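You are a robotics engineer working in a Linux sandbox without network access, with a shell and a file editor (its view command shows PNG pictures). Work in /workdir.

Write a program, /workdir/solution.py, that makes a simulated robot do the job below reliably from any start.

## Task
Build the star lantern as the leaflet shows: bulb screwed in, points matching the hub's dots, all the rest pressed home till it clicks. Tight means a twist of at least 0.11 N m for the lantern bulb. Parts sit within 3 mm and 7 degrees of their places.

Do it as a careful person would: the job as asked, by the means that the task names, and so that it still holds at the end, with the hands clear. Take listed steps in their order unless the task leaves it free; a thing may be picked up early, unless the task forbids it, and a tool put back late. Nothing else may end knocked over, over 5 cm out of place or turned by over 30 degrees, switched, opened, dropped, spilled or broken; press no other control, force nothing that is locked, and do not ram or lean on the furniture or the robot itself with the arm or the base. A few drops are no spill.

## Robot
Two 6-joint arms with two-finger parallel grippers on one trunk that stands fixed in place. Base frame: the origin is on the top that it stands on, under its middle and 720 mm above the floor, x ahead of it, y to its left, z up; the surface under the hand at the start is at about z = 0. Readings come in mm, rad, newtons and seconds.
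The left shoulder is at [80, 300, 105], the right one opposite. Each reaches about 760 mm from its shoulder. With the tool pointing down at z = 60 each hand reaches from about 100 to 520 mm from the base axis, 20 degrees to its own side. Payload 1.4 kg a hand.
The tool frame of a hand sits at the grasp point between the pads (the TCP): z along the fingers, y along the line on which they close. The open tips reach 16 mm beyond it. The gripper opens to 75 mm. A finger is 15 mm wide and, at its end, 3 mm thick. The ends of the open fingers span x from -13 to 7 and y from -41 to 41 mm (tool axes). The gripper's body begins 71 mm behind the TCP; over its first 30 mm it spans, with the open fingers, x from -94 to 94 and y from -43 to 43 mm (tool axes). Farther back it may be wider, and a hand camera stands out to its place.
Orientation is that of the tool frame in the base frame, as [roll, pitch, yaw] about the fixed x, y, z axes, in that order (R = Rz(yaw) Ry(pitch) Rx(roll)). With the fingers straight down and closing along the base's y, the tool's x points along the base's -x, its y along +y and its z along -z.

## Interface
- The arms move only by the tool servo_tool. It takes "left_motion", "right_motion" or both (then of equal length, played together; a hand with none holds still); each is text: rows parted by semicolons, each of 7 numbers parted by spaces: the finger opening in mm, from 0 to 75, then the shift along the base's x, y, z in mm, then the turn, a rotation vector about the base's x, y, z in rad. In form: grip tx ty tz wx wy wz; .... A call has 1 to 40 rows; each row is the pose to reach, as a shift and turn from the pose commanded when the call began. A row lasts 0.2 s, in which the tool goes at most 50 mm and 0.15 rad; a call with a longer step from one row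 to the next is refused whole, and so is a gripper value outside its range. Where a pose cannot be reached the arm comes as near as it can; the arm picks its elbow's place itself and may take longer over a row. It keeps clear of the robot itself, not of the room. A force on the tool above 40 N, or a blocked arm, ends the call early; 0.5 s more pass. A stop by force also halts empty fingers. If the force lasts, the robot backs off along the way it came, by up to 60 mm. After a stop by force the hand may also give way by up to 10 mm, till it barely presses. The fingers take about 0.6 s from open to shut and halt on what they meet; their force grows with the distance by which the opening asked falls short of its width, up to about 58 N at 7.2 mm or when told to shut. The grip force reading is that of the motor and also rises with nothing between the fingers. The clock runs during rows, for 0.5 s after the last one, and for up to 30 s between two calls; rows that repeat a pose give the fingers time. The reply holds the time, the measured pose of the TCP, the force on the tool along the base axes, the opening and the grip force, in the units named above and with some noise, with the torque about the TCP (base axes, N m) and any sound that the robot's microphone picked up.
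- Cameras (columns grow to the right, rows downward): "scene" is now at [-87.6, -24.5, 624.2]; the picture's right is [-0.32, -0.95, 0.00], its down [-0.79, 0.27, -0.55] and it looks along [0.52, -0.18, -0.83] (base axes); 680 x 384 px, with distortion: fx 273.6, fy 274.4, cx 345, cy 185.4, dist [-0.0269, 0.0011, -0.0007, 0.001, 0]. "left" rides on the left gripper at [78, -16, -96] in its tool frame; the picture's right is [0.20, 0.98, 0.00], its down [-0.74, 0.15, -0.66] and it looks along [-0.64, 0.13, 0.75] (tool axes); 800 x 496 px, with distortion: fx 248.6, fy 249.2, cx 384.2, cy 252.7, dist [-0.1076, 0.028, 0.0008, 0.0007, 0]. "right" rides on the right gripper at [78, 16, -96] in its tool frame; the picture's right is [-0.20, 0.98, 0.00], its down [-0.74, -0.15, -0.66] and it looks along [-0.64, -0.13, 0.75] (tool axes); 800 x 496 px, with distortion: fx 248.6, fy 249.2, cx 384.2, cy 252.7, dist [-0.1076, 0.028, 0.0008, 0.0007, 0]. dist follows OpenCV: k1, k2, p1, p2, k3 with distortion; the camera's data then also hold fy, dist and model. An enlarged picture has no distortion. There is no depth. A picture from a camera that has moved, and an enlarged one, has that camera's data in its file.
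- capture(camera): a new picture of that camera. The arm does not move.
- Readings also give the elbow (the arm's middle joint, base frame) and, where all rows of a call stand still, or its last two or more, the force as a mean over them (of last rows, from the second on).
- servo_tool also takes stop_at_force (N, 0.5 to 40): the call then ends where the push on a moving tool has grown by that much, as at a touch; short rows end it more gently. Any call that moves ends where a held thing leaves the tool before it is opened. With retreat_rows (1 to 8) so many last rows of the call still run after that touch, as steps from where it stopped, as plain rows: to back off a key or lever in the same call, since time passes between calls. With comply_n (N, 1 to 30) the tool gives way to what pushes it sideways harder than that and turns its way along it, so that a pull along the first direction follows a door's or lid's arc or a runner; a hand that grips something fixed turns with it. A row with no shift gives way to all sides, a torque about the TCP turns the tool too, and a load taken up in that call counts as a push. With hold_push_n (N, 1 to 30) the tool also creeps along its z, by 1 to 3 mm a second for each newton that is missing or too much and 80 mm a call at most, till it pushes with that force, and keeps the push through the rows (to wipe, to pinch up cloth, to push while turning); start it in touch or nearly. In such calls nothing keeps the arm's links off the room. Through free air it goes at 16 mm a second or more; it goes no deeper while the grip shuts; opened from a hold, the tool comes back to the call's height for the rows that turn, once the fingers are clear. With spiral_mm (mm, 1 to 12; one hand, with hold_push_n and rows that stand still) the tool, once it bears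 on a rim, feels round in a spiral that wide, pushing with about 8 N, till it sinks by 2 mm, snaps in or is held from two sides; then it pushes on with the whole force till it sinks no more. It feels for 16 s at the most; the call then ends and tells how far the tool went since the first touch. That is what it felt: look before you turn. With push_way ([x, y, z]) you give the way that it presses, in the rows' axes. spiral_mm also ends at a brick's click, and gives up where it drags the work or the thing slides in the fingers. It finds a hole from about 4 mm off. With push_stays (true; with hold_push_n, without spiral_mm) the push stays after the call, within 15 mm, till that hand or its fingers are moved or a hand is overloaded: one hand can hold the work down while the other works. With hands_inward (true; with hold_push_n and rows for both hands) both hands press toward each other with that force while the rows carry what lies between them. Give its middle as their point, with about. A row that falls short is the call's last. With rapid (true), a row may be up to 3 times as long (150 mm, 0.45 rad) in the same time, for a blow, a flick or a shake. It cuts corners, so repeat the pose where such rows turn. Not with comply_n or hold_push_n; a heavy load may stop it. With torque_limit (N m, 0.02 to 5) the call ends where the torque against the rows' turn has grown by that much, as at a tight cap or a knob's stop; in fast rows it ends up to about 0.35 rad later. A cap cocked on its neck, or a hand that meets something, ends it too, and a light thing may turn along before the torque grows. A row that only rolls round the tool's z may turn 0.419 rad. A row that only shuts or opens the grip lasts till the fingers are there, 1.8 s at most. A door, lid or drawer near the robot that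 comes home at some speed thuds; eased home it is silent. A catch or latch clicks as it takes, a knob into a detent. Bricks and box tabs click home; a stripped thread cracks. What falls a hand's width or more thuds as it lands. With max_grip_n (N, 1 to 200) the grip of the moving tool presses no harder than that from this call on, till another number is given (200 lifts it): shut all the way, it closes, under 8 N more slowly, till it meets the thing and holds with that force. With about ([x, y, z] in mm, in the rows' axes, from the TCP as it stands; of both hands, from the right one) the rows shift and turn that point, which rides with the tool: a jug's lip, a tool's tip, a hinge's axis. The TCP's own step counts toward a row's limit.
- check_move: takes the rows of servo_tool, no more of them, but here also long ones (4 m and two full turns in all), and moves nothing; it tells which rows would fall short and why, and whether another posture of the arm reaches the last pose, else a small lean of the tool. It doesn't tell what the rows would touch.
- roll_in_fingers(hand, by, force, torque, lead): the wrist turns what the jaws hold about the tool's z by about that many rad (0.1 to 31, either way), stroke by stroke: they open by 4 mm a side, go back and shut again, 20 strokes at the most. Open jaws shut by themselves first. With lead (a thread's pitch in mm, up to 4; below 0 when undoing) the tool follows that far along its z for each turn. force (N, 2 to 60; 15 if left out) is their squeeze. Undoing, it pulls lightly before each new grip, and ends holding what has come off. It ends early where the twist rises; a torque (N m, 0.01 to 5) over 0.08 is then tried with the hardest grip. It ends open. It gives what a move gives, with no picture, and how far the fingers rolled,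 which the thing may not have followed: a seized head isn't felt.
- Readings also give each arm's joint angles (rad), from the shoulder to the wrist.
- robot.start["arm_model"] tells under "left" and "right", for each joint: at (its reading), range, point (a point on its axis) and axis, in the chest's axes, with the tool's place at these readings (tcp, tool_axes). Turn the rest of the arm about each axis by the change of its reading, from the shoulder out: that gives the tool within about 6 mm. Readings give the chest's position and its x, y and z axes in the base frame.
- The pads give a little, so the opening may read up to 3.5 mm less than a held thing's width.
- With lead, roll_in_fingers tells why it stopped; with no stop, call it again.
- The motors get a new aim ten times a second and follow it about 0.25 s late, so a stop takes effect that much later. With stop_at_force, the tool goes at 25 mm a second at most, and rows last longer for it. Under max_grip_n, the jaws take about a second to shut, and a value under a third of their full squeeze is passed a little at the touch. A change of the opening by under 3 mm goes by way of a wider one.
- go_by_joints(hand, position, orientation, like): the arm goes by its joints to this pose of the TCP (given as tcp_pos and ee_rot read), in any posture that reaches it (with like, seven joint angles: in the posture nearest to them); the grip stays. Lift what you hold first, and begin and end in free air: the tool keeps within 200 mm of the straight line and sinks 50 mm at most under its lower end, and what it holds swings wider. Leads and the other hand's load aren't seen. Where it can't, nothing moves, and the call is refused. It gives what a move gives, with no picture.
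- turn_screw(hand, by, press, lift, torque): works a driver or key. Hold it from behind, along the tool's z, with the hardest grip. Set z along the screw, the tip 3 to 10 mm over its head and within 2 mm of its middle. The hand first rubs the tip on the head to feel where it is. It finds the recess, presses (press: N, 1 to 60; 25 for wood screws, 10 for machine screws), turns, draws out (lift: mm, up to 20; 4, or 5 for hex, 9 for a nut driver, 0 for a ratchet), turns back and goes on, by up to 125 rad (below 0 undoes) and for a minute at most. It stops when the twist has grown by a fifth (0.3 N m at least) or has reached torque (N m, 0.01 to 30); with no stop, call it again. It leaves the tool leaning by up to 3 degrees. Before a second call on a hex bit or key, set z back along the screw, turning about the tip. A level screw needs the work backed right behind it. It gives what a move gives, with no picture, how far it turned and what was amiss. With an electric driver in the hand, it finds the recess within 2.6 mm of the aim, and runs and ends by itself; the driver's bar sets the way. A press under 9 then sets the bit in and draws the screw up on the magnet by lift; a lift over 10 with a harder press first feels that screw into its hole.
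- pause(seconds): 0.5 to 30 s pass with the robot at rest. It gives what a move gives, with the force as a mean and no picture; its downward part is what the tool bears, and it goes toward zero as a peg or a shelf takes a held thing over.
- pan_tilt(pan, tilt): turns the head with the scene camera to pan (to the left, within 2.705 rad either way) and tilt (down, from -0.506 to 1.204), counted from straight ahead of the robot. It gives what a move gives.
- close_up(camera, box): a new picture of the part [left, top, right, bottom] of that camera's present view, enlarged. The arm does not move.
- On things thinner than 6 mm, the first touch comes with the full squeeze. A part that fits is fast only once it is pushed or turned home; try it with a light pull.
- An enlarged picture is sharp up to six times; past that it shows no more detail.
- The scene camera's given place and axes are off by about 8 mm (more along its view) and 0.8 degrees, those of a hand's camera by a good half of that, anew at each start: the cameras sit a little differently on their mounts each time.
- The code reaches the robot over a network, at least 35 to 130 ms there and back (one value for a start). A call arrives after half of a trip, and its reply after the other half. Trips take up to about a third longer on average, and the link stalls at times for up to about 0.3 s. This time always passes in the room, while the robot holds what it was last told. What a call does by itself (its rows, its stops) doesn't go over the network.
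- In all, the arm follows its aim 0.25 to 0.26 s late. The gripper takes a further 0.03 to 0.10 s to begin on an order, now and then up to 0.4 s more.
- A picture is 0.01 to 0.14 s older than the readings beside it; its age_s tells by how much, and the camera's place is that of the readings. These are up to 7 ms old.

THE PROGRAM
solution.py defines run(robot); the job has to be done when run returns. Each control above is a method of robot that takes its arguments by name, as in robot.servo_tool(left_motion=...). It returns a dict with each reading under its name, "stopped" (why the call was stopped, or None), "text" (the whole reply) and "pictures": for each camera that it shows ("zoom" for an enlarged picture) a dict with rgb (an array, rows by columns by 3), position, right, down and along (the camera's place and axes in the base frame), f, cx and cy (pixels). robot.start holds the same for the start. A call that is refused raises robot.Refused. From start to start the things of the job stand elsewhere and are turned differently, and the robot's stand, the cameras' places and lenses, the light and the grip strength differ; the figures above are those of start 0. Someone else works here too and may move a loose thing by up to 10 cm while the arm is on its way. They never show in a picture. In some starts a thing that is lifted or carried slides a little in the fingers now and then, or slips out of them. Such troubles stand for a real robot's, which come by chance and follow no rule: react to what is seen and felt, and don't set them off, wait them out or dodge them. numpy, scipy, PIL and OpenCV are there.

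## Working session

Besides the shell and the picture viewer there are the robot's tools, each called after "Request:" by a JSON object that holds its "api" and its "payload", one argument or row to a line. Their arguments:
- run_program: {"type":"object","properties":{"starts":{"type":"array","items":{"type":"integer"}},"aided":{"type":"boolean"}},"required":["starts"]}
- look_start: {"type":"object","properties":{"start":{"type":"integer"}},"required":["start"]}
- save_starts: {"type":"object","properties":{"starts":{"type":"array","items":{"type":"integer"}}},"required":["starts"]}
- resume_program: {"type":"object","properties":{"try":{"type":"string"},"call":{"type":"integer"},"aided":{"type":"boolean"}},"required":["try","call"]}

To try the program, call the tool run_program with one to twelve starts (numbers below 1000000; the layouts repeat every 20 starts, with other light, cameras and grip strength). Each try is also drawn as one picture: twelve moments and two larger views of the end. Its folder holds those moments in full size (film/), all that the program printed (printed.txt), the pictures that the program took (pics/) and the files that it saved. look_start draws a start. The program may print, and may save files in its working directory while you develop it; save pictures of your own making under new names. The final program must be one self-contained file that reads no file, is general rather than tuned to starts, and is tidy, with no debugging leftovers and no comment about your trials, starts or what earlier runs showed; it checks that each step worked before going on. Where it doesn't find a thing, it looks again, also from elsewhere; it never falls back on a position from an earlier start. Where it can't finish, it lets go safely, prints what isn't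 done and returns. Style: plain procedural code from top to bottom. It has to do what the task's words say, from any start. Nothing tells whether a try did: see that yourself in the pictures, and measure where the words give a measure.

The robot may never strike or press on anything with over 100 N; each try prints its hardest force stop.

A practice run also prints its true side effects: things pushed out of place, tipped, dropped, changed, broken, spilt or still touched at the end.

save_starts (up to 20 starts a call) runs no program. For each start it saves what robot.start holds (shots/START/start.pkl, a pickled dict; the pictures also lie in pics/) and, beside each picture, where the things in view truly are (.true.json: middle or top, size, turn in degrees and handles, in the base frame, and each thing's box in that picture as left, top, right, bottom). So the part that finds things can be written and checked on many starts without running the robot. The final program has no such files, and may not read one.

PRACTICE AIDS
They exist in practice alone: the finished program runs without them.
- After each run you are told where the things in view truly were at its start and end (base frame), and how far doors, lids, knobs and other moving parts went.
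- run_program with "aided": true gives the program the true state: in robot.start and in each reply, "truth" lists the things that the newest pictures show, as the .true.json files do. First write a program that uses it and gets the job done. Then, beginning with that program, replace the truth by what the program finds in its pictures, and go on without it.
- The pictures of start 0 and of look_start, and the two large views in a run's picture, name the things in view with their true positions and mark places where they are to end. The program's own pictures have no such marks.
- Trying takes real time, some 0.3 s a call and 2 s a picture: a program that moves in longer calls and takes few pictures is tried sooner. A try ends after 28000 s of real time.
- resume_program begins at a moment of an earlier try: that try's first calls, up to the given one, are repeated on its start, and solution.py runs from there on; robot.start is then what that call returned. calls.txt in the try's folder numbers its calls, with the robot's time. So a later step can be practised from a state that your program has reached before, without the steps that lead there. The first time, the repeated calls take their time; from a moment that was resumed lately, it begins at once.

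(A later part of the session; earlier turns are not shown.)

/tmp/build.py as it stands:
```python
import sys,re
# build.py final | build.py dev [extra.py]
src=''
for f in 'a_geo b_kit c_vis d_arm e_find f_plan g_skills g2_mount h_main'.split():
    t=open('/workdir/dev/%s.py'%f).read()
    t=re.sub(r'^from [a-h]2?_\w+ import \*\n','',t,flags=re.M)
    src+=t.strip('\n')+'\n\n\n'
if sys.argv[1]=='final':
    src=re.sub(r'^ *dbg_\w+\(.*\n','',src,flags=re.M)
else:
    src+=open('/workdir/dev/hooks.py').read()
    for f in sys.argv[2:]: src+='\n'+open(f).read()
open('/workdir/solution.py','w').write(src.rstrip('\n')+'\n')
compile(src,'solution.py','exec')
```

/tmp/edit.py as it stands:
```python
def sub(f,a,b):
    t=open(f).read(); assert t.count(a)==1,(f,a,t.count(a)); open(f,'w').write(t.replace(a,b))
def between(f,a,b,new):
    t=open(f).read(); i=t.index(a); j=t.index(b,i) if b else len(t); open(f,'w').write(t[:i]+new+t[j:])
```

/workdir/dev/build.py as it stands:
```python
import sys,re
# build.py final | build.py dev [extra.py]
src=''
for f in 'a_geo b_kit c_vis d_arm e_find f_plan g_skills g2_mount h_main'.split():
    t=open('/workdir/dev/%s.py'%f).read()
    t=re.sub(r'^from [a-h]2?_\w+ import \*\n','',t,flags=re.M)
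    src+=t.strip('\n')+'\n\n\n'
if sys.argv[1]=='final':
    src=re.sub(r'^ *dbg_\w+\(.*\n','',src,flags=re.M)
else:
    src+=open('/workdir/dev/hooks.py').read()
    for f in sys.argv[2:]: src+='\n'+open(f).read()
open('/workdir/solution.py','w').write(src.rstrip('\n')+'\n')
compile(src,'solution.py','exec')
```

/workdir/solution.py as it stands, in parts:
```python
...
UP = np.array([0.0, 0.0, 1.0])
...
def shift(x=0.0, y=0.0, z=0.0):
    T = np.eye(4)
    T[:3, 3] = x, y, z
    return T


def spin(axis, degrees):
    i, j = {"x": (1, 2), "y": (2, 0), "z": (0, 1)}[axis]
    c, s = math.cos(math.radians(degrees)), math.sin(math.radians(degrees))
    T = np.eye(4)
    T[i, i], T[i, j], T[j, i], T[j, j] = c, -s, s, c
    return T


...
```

```bash
cd /workdir/dev; awk 'length>140 {print FILENAME": "FNR": "$0}' *.py | grep -v "^e[0-9]"; cat h_main.py
```

```text
_t.py: 47:         steps = [(shift(*(1 + attempt / 2) * side) @ home @ spin("z", math.sin(k)) @ hold, 1.5 * side - 3 * UP, 1) for k, side in enumerate(sides)]
ana_fric.py: 30:     q=Q[0];p,R=fk(h,q); J=np.array([np.r_[fk(h,q+e)[0]-p,Rotation.from_matrix(fk(h,q+e)[1]@R.T).as_rotvec()*1000]/1e-4/1000 for e in np.eye(6)*1e-4]).T
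ana_fric.py: 34:     A=np.c_[sg[k],np.ones(k.sum())]; c=np.linalg.lstsq(A,EJ[k],rcond=None)[0]; print('  backlash',np.diag(c[:6]).round(2),'resid mm',(E[k]-A@c@J.T).std(0).round(2))
dbg.py: 8:         for u in (pixels(view,apply(T,L['spots']))+.5)*scale-.5: cv2.circle(im,tuple(int(round(v*8)) for v in u),int(r*8*.8),(255,255,0),-1,cv2.LINE_AA,3)
e_find.py: 188:                 dbg_note("   guess", kind, "score %.2f quality %.2f sure %.2f" % (score, quality, sure), middle_of(kind, pose).round(1), pose[2, :3].round(2))
fit_arm.py: 20:     s=least_squares(res,np.zeros(18),args=(mode,)); print(np.degrees(s.x[:6]).round(2),s.x[6:9].round(1),np.degrees(s.x[9:]).round(2)); print((s.fun[:72].reshape(-1,6)/[1,1,1,4,4,4]).round(1).T)
fit_fing.py: 22: O=np.array([np.r_[(inv(v['T0'])@T)[:3,3],np.degrees(turn_of(inv(v['T0'])@T))] for v,T in zip(V,Ts)]); print(O.mean(0).round(2),O.std(0).round(2))
fit_hub.py: 3: hub_p.update(dx=45,dy=22.5,dz=.3,dr=3.5,pr=3,pz1=12,pr2=2,pz=13,px=41.6,py=8,wo=32,wz1=19,wo2=31.5,wz=19.8,wi=29,bo=8.7,bi=6.3,bz=15,by=18.5,so=7,si=5.6,sz=18.4)
fit_hub.py: 6:     T,s=coarse(v,m,inv(v['pose'])@frame([381,-90,15],np.radians([3,-2,-2.5]))); T,q,_=fit_pose(v,m,T,spread(10,2),(30,24,14,7)); Ts.append(T)
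fit_parts.py: 3: S={'lantern bulb':(bulb_m,bulb_p,shift(180,-111,9),['z6']),'short battery':(bat_m,bat_p,shift(454,-218,9),[]),'locking ring':(ring_m,ring_p,shift(359,-191,9),[]),'lantern dome':(dome_m,dome_p,shift(389,-332,9),[]),
fit_parts.py: 4: 'tassel':(tassel_m,tassel_p,shift(327,-492,9)@spin('z',-14+90)@spin('y',-11)@shift(-29,0,3),['x5']),'hanging loop':(loop_m,loop_p,shift(226-11.5,-380,25),['x']),
fit_parts.py: 5: 'red star point':(lambda p:point_m(p,RED),point_p,shift(398,180,9)@spin('z',99)@shift(-28.5),['w']),'yellow star point':(lambda p:point_m(p,GOLD),point_p,shift(288,167,9)@spin('z',-25)@shift(-28.5),['w'])}
fit_parts.py: 14:             T,s=coarse(v,m,inv(v['pose'])@turned(turned(W,[0,0,np.radians(yaw)],c),np.radians(r),c),rng=220); T,q,_=fit_pose(v,m,T,spread(10,3),(30,24,14,7))
g2_mount.py: 50:     dbg_note("star", "%.2f" % quality, (apply(pose, about) - apply(job["anchor"], about)).round(1), np.degrees(turn_of(pose @ inv(job["anchor"]))).round(1))
g2_mount.py: 427:         steps = [(shift(*(1 + attempt / 2) * side) @ home @ spin("z", math.sin(k)) @ hold, 1.5 * side - 3 * UP, 1) for k, side in enumerate(sides)]
g_skills.py: 214:     dbg_note("seen from above", kind, anew and ((anew["goal"] - grasp["goal"])[:3, 3].round(1), np.degrees(turn_of(anew["goal"] @ inv(grasp["goal"]))).round(1), anew["lean"], round(anew["cost"], 1), round(grasp["cost"], 1)))
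h_main.py: 53:             dbg_note("NO PLAN", kind, [(middle_of(kind, part["pose"]).round(), part["pose"][2, :3].round(2)) for part in loose_parts(job, kind)])
h_main.py: 60:         dbg_note("PLAN", part["kind"], pick["hand"], pick["key"], pick["lean"], "%.1f" % way["cost"], way["mounts"], put["part"][:3, 3].round(), put["part"][2, :3].round(1))
hooks.py: 31:     DBG["views"].append(dict({k: v for k, v in view.items() if k not in ("rgb", "tone", "maps")}, n=DBG["n"], calls=DBG["calls"], truth=DBG["truth"], state=pickle.dumps(dbg_state(job))))
hooks.py: 35:     return {k: ({a: b for a, b in v.items() if a not in ("pictures", "arm_model", "truth")} if k == "reading" else v) for k, v in job.items() if k != "robot"}
hooks.py: 45:     pickle.dump(dict(dbg_state(job), lens={c: dict(p, rgb=np.zeros(p["rgb"].shape[:2] + (0,), np.uint8)) for c, p in job["robot"].start["pictures"].items()}), open("state_%d.pkl" % DBG["calls"], "wb"))
hooks.py: 57: NAME = {'red star point':'red point','yellow star point':'yellow point','green star point':'green point','lantern bulb':'bulb','short battery':'battery','locking ring':'ring','lantern dome':'dome','tassel':'tassel','hanging loop':'loop'}
hooks.py: 65:     dbg_note("  >>", kind, tag, np.array([off @ way, off @ np.cross(UP, way), off[2] - JOINT[kind][0]]).round(1), turn.round(1), *(np.round(m, 2) for m in more))
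lint.py: 13:     st={n.id for n in ast.walk(f) if isinstance(n,ast.Name) and isinstance(n.ctx,ast.Store)}|{a.arg for n in ast.walk(f) if isinstance(n,ast.arguments) for a in n.args+([n.vararg] if n.vararg else [])+([n.kwarg] if n.kwarg else [])}|{n.name for n in ast.walk(f) if isinstance(n,(ast.FunctionDef,ast.ExceptHandler)) and n is not f and n.name}
lv.py: 8:     d=glob.glob('/workdir/runs/*'+run)[-1]; V=pickle.load(open(d+'/views.pkl','rb')); V=[v for i,v in enumerate(V) if not (i>2 and all(u['n']<0 for u in V[i-3:i+1]))]; F=sorted(glob.glob(d+'/pics/*zoom*.png'),key=lambda f:int(f.split('/')[-1].split('_')[0]))
m.py: 8:             i=cv2.imread('/workdir/runs/%s/ov/%03d.jpg'%(run,k)); i=cv2.resize(i,(375,233),interpolation=cv2.INTER_AREA); cv2.putText(i,run[9:]+':%d'%k,(4,18),0,.55,(0,255,255),2); out.append(i)
ov.py: 12:     i=cv2.resize(i,None,fx=min(800/i.shape[1],499/i.shape[0]),fy=min(800/i.shape[1],499/i.shape[0])); i=cv2.copyMakeBorder(i,0,500-i.shape[0],0,800-i.shape[1],0); cv2.putText(i,str(n),(4,28),0,1,(0,255,255),2); ims.append(i)
sf.py: 14:         v['covers']=[(m,inv(eye)@U) for m,U in finger_cover(job,v)]; v['arg']=KEY_COLOUR[kind] if 'point' in kind else None; v['job']=job; v['part']=p
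shapes.py: 7:             P.append(lathe([(p['pr'],p['plate']),(p['pr'],p['pz1']),(p['pr2'],p['pz']),(0,p['pz'])],WHITE,[2],12,spin('z',72*k)@shift(p['px'],s*p['py'])))
shapes.py: 9:     for s in(-1,1): P.append(lathe([(p['bo'],p['plate']),(p['bo'],p['bz']),(p['bi'],p['bz']),(p['bi'],p['plate'])],WHITE,None,20,shift(0,s*p['by'])))
shapes.py: 12: hub_p=dict(R=61.8,bot=1,plate=5,dx=43,dy=23,dz=0.1,dr=3.5,pr=2.5,pz1=10,pr2=1.8,pz=11,px=42,py=8,wo=30,wz1=19,wo2=29.5,wz=20,wi=27,bo=8,bi=6,bz=16,by=17,so=7,si=5,sz=16)
shapes.py: 27: point_p=dict(w=27,x1=14,L=74,t=6,h=16,tl=17,tw=16,t0=5,t1=11,ax=14,az=24.5,ex=52,ez=16.5,wz=16.2,wr=.7,gx=64,gw=2.5,gz=23,hx=9,hy=8,hr=3.2);point_p['in']=.4
shapes.py: 28: def bulb_m(p): return lathe([(0,0),(p['r0'],0),(p['r1'],p['z1']),(p['r1'],p['z2']),(p['r3'],p['z2']),(9,p['z3']),(9,p['z4']),(p['r5'],p['z5']),(p['r6'],p['z6']),(0,p['z6'])],[METAL]*3+[WHITE]*6,[3,8])
shapes.py: 30: def bat_m(p): return lathe([(0,0),(p['r'],0),(p['r'],p['z1']),(p['r'],p['z2']),(p['rn'],p['z2']),(p['rn'],30),(0,30)],[BLUE,BLUE]+[METAL]*4,[2,3])
shapes.py: 32: def ring_m(p): return lathe([(40,0),(49,0),(49,p['z1']),(p['ro'],p['z1']),(p['ro'],p['h']),(p['ri'],p['h']),(p['ri'],p['zb']),(40,0)],GOLD,[2,4,5],40)
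shapes.py: 34: def dome_m(p): return join(lathe([(0,0),(39,0),(39,p['z1']),(p['r2'],p['z2']),(p['r3'],p['z3']),(p['r4'],p['z4']),(0,p['z5'])],WHITE,[],40),lathe([(p['k']+.3,p['kb']),(p['k'],p['kb']),(p['k'],p['kz']),(p['k2'],p['h']),(0,p['h'])],[WHITE,RED,RED,RED],[1]))
shapes.py: 39: def loop_m(p): return join(eye(p),lathe([(p['ri'],p['z0']),(p['ro'],p['z0']),(p['ro'],p['z1']),(p['ri'],p['z1']),(p['ri'],p['z0'])],GOLD,None,28,shift(p['x'])))
shapes.py: 43:     return join(eye(p),prism(oblong(p['a2'],p['sx'],p['sw']),p['s0'],p['s1'],GOLD,[]),lathe([(0,p['x0']),(p['r0'],p['x0']),(p['r1'],p['x1']),(p['r1'],p['x2']),(p['r2'],p['x2']),(p['r2'],p['x3']),(p['r3'],p['x3']),(p['r4'],p['x4']),(p['r5'],p['x5']),(0,p['x5'])],[PINK]*3+[GOLD]*3+[PINK]*3,[3,6,8],20,at))
shapes.py: 49:         for z,x0,x1,t,i in((-40,p['b3'],p['f3'],p['t3'],p['i3']),(p['z2'],p['b2'],p['f2'],p['t2'],0),(15,p['b1'],7,p['t1'],0),(16,p['b1']+p['c'],7-p['c'],p['t1']-.3,0)):
t1.py: 6:     im=v['rgb'][...,::-1]; ims.append(np.vstack([cv2.resize(im,(375,233)),cv2.resize(cv2.cvtColor((v['maps'][WHITE]*255).astype(np.uint8),cv2.COLOR_GRAY2BGR),(375,233))]))
t1.py: 8:     u=pixels(v,apply(inv(v['pose'])@pose_of(job,part),[0,0,24])).astype(int); print(hsv[u[1]-20:u[1]+20,u[0]-20:u[0]+20].mean((0,1)),hsv[20:60,100:140].mean((0,1)))
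t_bal2.py: 35:         print(run,'%5s'%cam,B[run].get(cam,np.zeros(3)).round().astype(int),'  '.join('%s %s'%(n,'>'.join('%.2f'%x for x in np.median(acc[cam,c],0)) if (cam,c) in acc else '   -     ') for n,c in zip('W Y R G P B'.split(),cols)))
t_cov.py: 8: allp=np.array([t['centre'] for s in range(20) for t in things(s) if 'point' in t['name'] or t['name'] in('tassel','short battery','locking ring','lantern dome','hanging loop','lantern bulb')])
t_cov.py: 21:             T=tool_at(hand,q); job['reading'][hand+'_tcp_pos']=T[:3,3]; job['reading'][hand+'_ee_rot']=Rotation.from_matrix(T[:3,:3]).as_euler('xyz')
t_cov.py: 24:             lens=st['pictures'][hand]; view=dict(camera_now(job,hand),f=lens['f'],centre=np.array([lens['cx'],lens['cy']]),size=np.array([800,496]))
t_err.py: 3: NAME = {'red star point':'red point','yellow star point':'yellow point','green star point':'green point','lantern bulb':'bulb','short battery':'battery','locking ring':'ring','lantern dome':'dome','tassel':'tassel','hanging loop':'loop'}
t_err.py: 28:             yield d[-11:],n,kind,part['hand'],err@ray,T[:3,:3].T@(err-ray*(err@ray)),apply(part['pose'],part['centre']),job['cal'][SEAT[part['hand']]][:3],err
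t_err.py: 34:         print(k,len(S),'ray %.1f +- %.1f'%(a.mean(),a.std()),'y %.2f +- %.2f'%(y.mean(),y.std()),'corr %.2f'%np.corrcoef(a,y)[0,1],np.mean([r[8] for r in S],0),np.std([r[8] for r in S],0))
t_err2.py: 41:             out.append((d[-11:],n0,kind,hand,e,(at-true)@ray,(a1-true)@ray,y,q1,(T[:3,1]@r1)*MIRROR[hand],gap(job,hand),apply(inv(view["pose"]),a1-r1*((a1-true)@r1))))
t_find.py: 22: for p in job['parts']: print(p['kind'],middle_of(p['kind'],p['pose']).round(),round(yaw_of(p['pose'])),round(angle(p['pose'][:3,2],[0,0,1])))
t_fing.py: 9:     d=s[0].strip('/'); V=views(d); ns=[int(re.match(r'\[\d+ \d+s p(\d+)',l).group(1)) for l in open('/workdir/runs/'+d+'/log.txt') if 'fingers '+s[1] in l]
t_light.py: 19:     pic=st['pictures']['scene']; u=project(pic,np.array([[h[0]+x,h[1]+y,14] for x in range(-40,41,4) for y in range(-40,41,4)],float)).round().astype(int)
t_light.py: 24:   cv2.imwrite('/workdir/pics/a.png',np.vstack([np.hstack([cv2.resize(cv2.imread(f'/workdir/shots/{s}/pics/000_scene.png'),(510,288)) for s in S[i:i+3]]) for i in range(0,12,3)]))
t_maps.py: 9:     for i,(x,y) in ((0,(190,265)),(0,(205,290)),(0,(200,260)),(0,(10,215)),(4,(333,125)),(4,(200,340)),(4,(370,215)),(0,(300,220)),(0,(250,250))):
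t_maps.py: 10:         p=V[i]['rgb'][y-1:y+2,x-1:x+2].mean((0,1)).astype(np.float32); print(p.round(),cv2.cvtColor(p[None,None],cv2.COLOR_RGB2HSV).round(2))
t_pins.py: 14:     print(run,n,'star %.2f pins %.2f'%(q,qp),'pins-H',(pins-H)[:3,3].round(1),np.degrees(turn_of(pins@inv(H))).round(1),'star-pins',o[:3,3].round(1),np.degrees(turn_of(o)).round(1))
t_plan.py: 4: NAME={'red star point':'red point','yellow star point':'yellow point','green star point':'green point','lantern bulb':'bulb','short battery':'battery','locking ring':'ring','lantern dome':'dome','tassel':'tassel','hanging loop':'loop'}
t_plan.py: 33:         out.append('%s:%s'%(kind[:3],say(pl)+(str(pl['pick']['key'][1:]).replace(' ','') if kind=='tassel' else '') if pl else 'NONE'+str((p['truth']['centre'],p['truth']['yaw'],p['truth']['tilt']))))
t_shape.py: 19: def rep(D,m): a=ev(D,m,0.02); b=ev(D,m,10); print('q %.3f  free: %.2f +- %.2f max %.1f'%(a[:,0].mean(),b[:,1].mean(),b[:,1].std(),abs(b[:,1]).max()))
t_tas.py: 12:                 g=pl['pick']; o+=' %s%.0f%s%s/%d'%(g['hand'][0],pl['cost'],{13.7:'',22.4:'B'}[g['width']],str(g['key'][1::2]).replace(' ',''),angle(g['goal'][:3,2],-UP))
t_tas.py: 14:                 p['pose']=pl['put']['part']@pl['put']['hold']@inv(pl['pick']['hold']); o+='>%d,%d'%tuple(p['pose'][:2,3]); pl=plan(job,p,seat)
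t_tas2.py: 14:                 for key,g in best_grasps(job,'tassel',shift(x,y,z)@spin('z',yaw)@resting('tassel',spin('y',-5)@spin('x',roll)),maps).items():
t_x.py: 8:         print('   ',pl['pick']['hand'],pl['pick']['key'],pl['pick']['lean'],'%.1f pick %.1f put %.1f'%(pl['cost'],pl['pick']['cost'],pl['put']['cost']),pl['mounts'],pl['put']['part'][:3,3].round(),pl['put']['part'][2,:3],'%.1fs'%(time.time()-t))
t_x.py: 14: for s,n,kind,pose in [(8,11,'tassel',shift(177,-346,9)@spin('z',y)@resting('tassel',rolled(-62))) for y in (0,120,240)]+[(11,11,'tassel',shift(300,100,9)@resting('tassel',rolled(180))),(11,11,'tassel',shift(300,100,9)@resting('tassel',spin('y',90)))]+[(14,12,'loop',shift(300,-100,9)@spin('z',y)@resting('loop',spin('x',180))) for y in (0,90)]+[(0,12,'loop',shift(300,100,9)@resting('loop',spin('y',-90)))]:
x1.py: 4:     for p in job["parts"]: dbg_note(p["kind"], middle_of(p["kind"], p["pose"]).round(), round(yaw_of(p["pose"])), round(angle(p["pose"][:3, 2], [0, 0, 1])))
x2.py: 6:         L.append(dict(tag=tag, hand=hand, q=joints(job, hand), lead=job[hand]["lead"].copy(), F=np.array(r[hand + "_ft_force"]), M=np.array(r[hand + "_moment"]), text=r["text"]))
x2.py: 13:             glide(job, hand, line_to(job, hand, shift(330, 230, z) @ DOWN), mm=5) if z > 30 else play_rows(job, hand, [joints_for(hand, shift(330, 230, z) @ DOWN) + lead] * 3)
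x2.py: 23:         for F in ([3, 0, -15], [-3, 0, -15], [0, 3, -15], [0, -3, -15], [0, 0, -10], [6, 0, -10], [9, 0, -10], [12, 0, -10], [0, 0, -5], [0, 0, 0], [0, 0, 5]):
x3.py: 22:             return shift(*(way * along + err + [0, 0, height])) @ turned(base, np.cross([0, 0, 1], way) * math.radians(tilt), base[:3, 3] + r * way) @ inv(part["pose"])
x3.py: 33:             bear_on(job, hand, [(pose(0, e - 2 * dip - .5, tilt), Z + way * 1.5, 6)] * 1 + [(pose(0, e - 2 * dip - .5, tilt), Z + way * 2, 2)], tip)
x4.py: 3: JOINT = {"bulb": (5, 10, range(0, 360, 45)), "battery": (6, 12, range(0, 360, 45)), "ring": (-32, 4, range(0, 360, 45)), "dome": (-36, 4, range(0, 360, 45)),
x4.py: 4:          "tassel": (-3.6, 12, (45, -45)), "loop": (-3.6, 12, (45, -45, 135, -135)), "red point": (-3, 7, (0,)), "yellow point": (-3, 7, (0,)), "green point": (-3, 7, (0,))}
x4.py: 8:     return shift(*(way * along + UP * height)) @ turned(base, np.cross(UP, way) * math.radians(tilt) * np.sign(r), pivot) @ inv(part["pose"])
x4.py: 25:         ways = sorted(ways, key=lambda w: -min(0.25, joint_room(true_joints(hand, tilted(part, star @ seat, w, 0, e + 8, full), job["cal"]))) + 0.05 * np.random.rand())
x4.py: 40:             steps = [(pose(0, e - 2 * dip - .5, tilt), way * 1.5 - UP, 6), (pose(0, e - 2 * dip - .5, tilt / 2), way * 1.5 - UP, 4), (pose(0, e - 3, 0), way - UP, 4)]
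x4.py: 84:             dbg_note("   yaw %.0f %.1f" % (b, yaw_of(tool(job, hand) @ inv(DOWN))), "z %.1f" % apply(tool(job, hand), [1, 0, 11])[2], "M", job["reading"][hand + "_moment"], wrench().round(2), tbulb())
x4.py: 94:     part["pose"], quality, _ = refit(view, MESH[kind], star @ seat, 3, 3, finger_cover(job, view) + [(star_mesh(job), star)], (24, 12, 6, 4))
xlib.py: 14:         print(tag,'t',r['time'],p,np.degrees(lg(R@DOWN.T)).round(1),'F',r[h+'_ft_force'],'M',r[h+'_moment'],'gap',r[h+'_finger_gap'],r[h+'_grasp_force'],'stop',r['stopped'])
xlib.py: 29:         r=s.robot.capture(camera=c); p=r['pictures'][c]; s.log.append((tag,c,p,{k:v for k,v in s.r.items() if k not in('pictures','arm_model')},r.get('truth'))); return p
xlib.py: 31:         r=s.robot.close_up(camera=c,box=[int(round(b)) for b in box]); p=r['pictures']['zoom']; s.log.append((tag,'zoom_'+c,p,{k:v for k,v in s.r.items() if k not in('pictures','arm_model')},r.get('truth'))); return p
from g2_mount import *
# ---------------------------------------------------------------- the job

def loose_parts(job, kind=None):
    return [part for part in job["parts"] if part["state"] == "loose" and kind in (None, part["kind"])]


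def distance(part, other):
    """The gap between two loose parts."""
    a, b = [apply(one["pose"], MESH[one["kind"]]["points"]) for one in (part, other)]
    return math.inf if part is other else np.linalg.norm(a[:, None] - b, axis=2).min()


def look_closer(job, part):
    """Has the nearer hand look at a part for which there seems to be no way."""
    place = middle_of(part["kind"], part["pose"])
    hand = min(HANDS, key=lambda arm: norm(place - shoulder(arm)))
    part["looks"] = part.get("looks", 0) + 1
    bearing = 35 if math.dist(place[:2], shoulder(hand)[:2]) > 170 else 85
    if call_on(job, hand) and travel(job, hand, viewpoint(job, hand, place, bearing * (-1) ** part["looks"], 10, 30)):
        sight_loose(job, hand, part)


def next_move(job, kind, seat):
    """The plan for what has to be moved next: a part that is in the way, else one of the kind for the seat, else a
    neighbour that keeps the fingers from it."""
    own = loose_parts(job, kind)
    hindering = [part for part in loose_parts(job) if in_the_way(job, part, kind, seat)]
    if len(hindering) == 1 and hindering[0]["kind"] == kind:
        own, hindering = hindering, []
    for part in hindering:
        way = plan(job, part, dict(STEPS)[part["kind"]], aside=True)
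        if way:
            return way
    way = min(filter(None, (plan(job, part, seat) for part in own)), key=lambda way: way["cost"], default=None)
    if way or not all(part.get("looks") for part in own):
        return way
    apart = [(min(distance(part, other) for part in own), other) for other in loose_parts(job) if other["kind"] != kind or len(own) > 1]
    neighbours = [other for mm, other in sorted(apart, key=lambda pair: pair[0]) if mm < 40]
    return next(filter(None, (plan(job, other, dict(STEPS)[other["kind"]], aside=True) for other in neighbours)), None)


def fit_step(job, kind, seat):
    """Does one step of the leaflet."""
    for _ in range(30):
        if not loose_parts(job, kind) and not search(job, [kind]) and not loose_parts(job, kind):
            return False
        way = next_move(job, kind, seat)
        awkward = "point" in kind and (way is None or way["pick"]["cost"] > 13)
        if awkward and any(push(job, part) for part in loose_parts(job, kind)):
            continue
        if way is None:
            dbg_note("NO PLAN", kind, [(middle_of(kind, part["pose"]).round(), part["pose"][2, :3].round(2)) for part in loose_parts(job, kind)])
            if min(part.get("looks", 0) for part in loose_parts(job, kind)) > 1:
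                return False
            for part in loose_parts(job, kind):
                look_closer(job, part)
            continue
        part, pick, put = way["part"], way["pick"], way["put"]
        dbg_note("PLAN", part["kind"], pick["hand"], pick["key"], pick["lean"], "%.1f" % way["cost"], way["mounts"], put["part"][:3, 3].round(), put["part"][2, :3].round(1))
        if not take(job, part, pick):
            continue
        symmetry = put["hold"] @ inv(pick["hold"])
        if not way["mounts"]:
            put_down(job, part, put["part"] @ symmetry, put["goal"], put["opening"])
        elif mount(job, part, put, seat @ symmetry):
            part.update(state="mounted", pose=seat, seat=seat)
            return kind != "bulb" or any(screw_in(job) for _ in range(3))
        if part["state"] == "jammed":
            return False
        if held_part(job, pick["hand"]) and way["mounts"]:
            put_down(job, part, *plan_rest(job, part, seat))
        if held_part(job, pick["hand"]):
            put_back(job, part)
        if way["mounts"]:
            reseat_hub(job)
    return False


def begin(robot):
    start = robot.start
    job = dict(robot=robot, reading=start, clicks=0, fast=False, cal=np.zeros(41), doubts=first_doubts(), hub_found=False, parts=[],
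               failures=[], mirages=[], scene_pose=given_pose(start["pictures"]["scene"]),
               gains={camera: np.ones(3) for camera in start["pictures"]})
    for hand in HANDS:
        job[hand] = dict(grip=min(75.0, gap(job, hand)), lead=np.zeros(6), seen=False,
                         mount=inv(read_pose(start, hand)) @ given_pose(start["pictures"][hand]))
    return job


def prepare(job):
    if not find_hub(job):
        return "the hub was not found"
    look_round(job, KEY_COLOUR, ((-120, -200), (-120, 230), (-100, -480)))
    parking = {hand: choose_parking(job, hand) for hand in HANDS}
    for hand in HANDS:
        travel(job, hand, parking[hand])
    for hand in HANDS:
        job[hand]["parking"] = parking[hand]
    for hand in HANDS:
        before = hub_pose(job["cal"])
        if not calibrate(job, hand):
            return "the %s hand's camera did not find the hub" % hand
        for part in job["parts"]:
            part["pose"] = hub_pose(job["cal"]) @ inv(before) @ part["pose"]
    search(job, KEY_COLOUR)
    return None


def build(job):
    """Does the leaflet's steps in their order, and tells what is not done."""
    trouble = prepare(job)
    if trouble:
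        return trouble
    for number, (kind, seat) in enumerate(STEPS):
        if not fit_step(job, kind, seat):
            return "still to be fitted: " + ", ".join(kind for kind, _ in STEPS[number:])
    wanted = sum(kind in CLICKING for kind, _ in STEPS)
    for part in job["parts"]:
        if job["clicks"] < wanted and part["state"] == "mounted" and part["kind"] in ("dome", *CHARMS):
            press_on_top(job, part)
    return "one of the parts has not clicked home" if job["clicks"] < wanted else None


def run(robot):
    job = begin(robot)
    try:
        trouble = build(job)
    except robot.Refused as refusal:
        trouble = "the robot refused a call (%s)" % refusal
    for hand in HANDS:
        if held_part(job, hand):
            put_back(job, held_part(job, hand))
        if "parking" in job[hand]:
            park(job, hand)
    print("Not done: " + trouble if trouble else "The lantern is built.")
```

```bash
cd /workdir/dev; sed -n 385,445p g2_mount.py
```

```text
    turn = np.degrees(turn_of(off))
    return norm(off[:2, 3]) > 7 or off[2, 3] > 3.5 or abs(turn[2]) > 1.8 or norm(turn[:2]) > 2


def sight_pins(job, hand):
    """Finds the star, even well off its place, and the pins. Gives its pose between them; None if either isn't seen."""
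    H, mesh = hub_pose(job["cal"]), star_mesh(job)
    view = look(job, hand, H[:3, 3], 85)
    covers = robot_cover(job, view)
    guesses = [job["star"], H] + [H @ shift(r * math.cos(a), r * math.sin(a)) for r in (10, 22) for a in np.arange(6) * math.pi / 3]
    star, quality, _ = max((refit(view, mesh, guess, (10, 10, 3), (2, 2, 8), covers, (24, 12, 6, 4)) for guess in guesses),
                           key=lambda fit: fit[1])
    pins, sure, _ = refit(view, PINS, H, (4, 4, 2), (0.5, 0.5, 1), covers + [(mesh, star)], (20, 10, 5, 4))
    dbg_note("PINS %.2f %.2f" % (quality, sure), (inv(pins) @ star)[:3, 3].round(1), np.degrees(turn_of(inv(pins) @ star)).round(1))
    if quality < 0.35 or sure < 0.5:
        return None
    job["star"] = star
    return pins @ shift(z=1)


def reseat_hub(job):
    """Looks whether the hub rides on its pins. If so, takes it by the bulb or its socket and rubs it in between them."""
    kinds = [part["kind"] for part in job["parts"] if part["state"] == "mounted"]
    height = 41.0 if "bulb" in kinds else 27.0
    job["star"] = hub_pose(job["cal"])
    ways = [(abs(wrap(yaw - 90, 180)) + norm(job["star"][:3, 3] - shoulder(arm)) / 20, arm, yaw)
            for arm in HANDS for yaw in bulb_yaws(job, arm)[2:-2]]
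    if "dome" in kinds or not ways:
        return
    _, hand, yaw = min(ways)
    for attempt in range(5):
        above = true_joints(hand, raised(job, hand, bulb_grip(job, yaw), 40), job["cal"])
        home = sight_pins(job, hand) if call_on(job, hand) and travel(job, hand, above, 34) else None
        if home is None or norm((job["star"] - home)[:3, 3]) < 2 or not move_to(job, hand, bulb_grip(job, yaw, height)):
            break
        set_grip(job, hand, 0, max_grip_n=40)
        hold = inv(job["star"]) @ tool(job, hand)
        for _ in range(2):
            move_to(job, hand, shift(z=4.5) @ home @ hold, tolerance=0.8, mm=6.0)
            seen = sight_pins(job, hand)
            home, hold = (home, hold) if seen is None else (seen, inv(job["star"]) @ tool(job, hand))
        sides = [np.array([math.cos(a), math.sin(a), 0]) * (1 - a / 24) for a in np.arange(24) * math.pi / 4]
        steps = [(shift(*(1 + attempt / 2) * side) @ home @ spin("z", math.sin(k)) @ hold, 1.5 * side - 3 * UP, 1) for k, side in enumerate(sides)]
        bear_on(job, hand, [(home @ hold, -2 * UP, 4), *steps, (home @ hold, -4 * UP, 3)], inv(hold)[:3, 3])
        relax(job, hand)
        set_grip(job, hand, 34)
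        rise(job, hand, 40)


def mount(job, part, put, seat):
    """Brings the held part to its seat and makes it fast there. If that fails it may still be in the hand."""
    hand, kind = part["hand"], part["kind"]
    part.update(seat=seat, felt=np.zeros(3))
    job["fast"] = False
    job["star"] = job["anchor"] = hub_pose(job["cal"])
    ready = carry(job, part, job["star"] @ seat @ inv(part["pose"]), JOINT[kind][0] + 30) and sight_seat(job, part, 60)
    if ready and kind not in CHARMS and seems_astray(job) and not part.get("waited"):
        ready, part["waited"] = False, True
    job["anchor"] = job["star"]
    dbg_checkpoint(job, "hover " + kind)
    lowest = fingertips(part) - 3.5
```

```bash
cd /workdir/dev; ./r <<'EOF'
from edit import *
sub('g2_mount.py','''        steps = [(shift(*(1 + attempt / 2) * side) @ home @ spin("z", math.sin(k)) @ hold, 1.5 * side - 3 * UP, 1) for k, side in enumerate(sides)]
''','''        steps = [(shift(*(1 + attempt / 2) * side) @ home @ spin("z", math.sin(k)) @ hold, 1.5 * side - 3 * UP, 1)
                 for k, side in enumerate(sides)]
''')
EOF
python3 build.py final; python3 lint.py; grep -n "dbg\|tbulb\|open(\|truth\|pickle" ../solution.py; cp ../solution.py /workdir/dev/final_A.py; sed -n 1,60p ../solution.py
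```

```text
unused top: ['run']
2405 lines; longest 140 over 140: 0
"""Builds the star lantern. The parts are found by fitting meshes of the kit to the cameras' pictures, the arms are
calibrated on the hub, and each part is felt onto its seat under the hand's camera and pressed till it is heard to click."""
import functools
import math
import re

import cv2
import numpy as np
from scipy.spatial.transform import Rotation

cv2.setNumThreads(1)


# ---------------------------------------------------------------- frames (4 x 4, mm and rad)

UP = np.array([0.0, 0.0, 1.0])


def frame(place=(0, 0, 0), turn=(0, 0, 0)):
    T = np.eye(4)
    T[:3, :3] = Rotation.from_rotvec(np.array(turn, float)).as_matrix()
    T[:3, 3] = place
    return T


def shift(x=0.0, y=0.0, z=0.0):
    T = np.eye(4)
    T[:3, 3] = x, y, z
    return T


def spin(axis, degrees):
    i, j = {"x": (1, 2), "y": (2, 0), "z": (0, 1)}[axis]
    c, s = math.cos(math.radians(degrees)), math.sin(math.radians(degrees))
    T = np.eye(4)
    T[i, i], T[i, j], T[j, i], T[j, j] = c, -s, s, c
    return T


def inv(T):
    U = np.eye(4)
    U[:3, :3] = T[:3, :3].T
    U[:3, 3] = -T[:3, :3].T @ T[:3, 3]
    return U


def apply(T, points):
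    return np.asarray(points, float) @ T[:3, :3].T + T[:3, 3]


def turn_of(T):
    return Rotation.from_matrix(T[:3, :3]).as_rotvec()


def norm(v):
    return float(np.linalg.norm(v))


def unit(v):
    return v / (np.linalg.norm(v, axis=-1, keepdims=True) + 1e-12)
```

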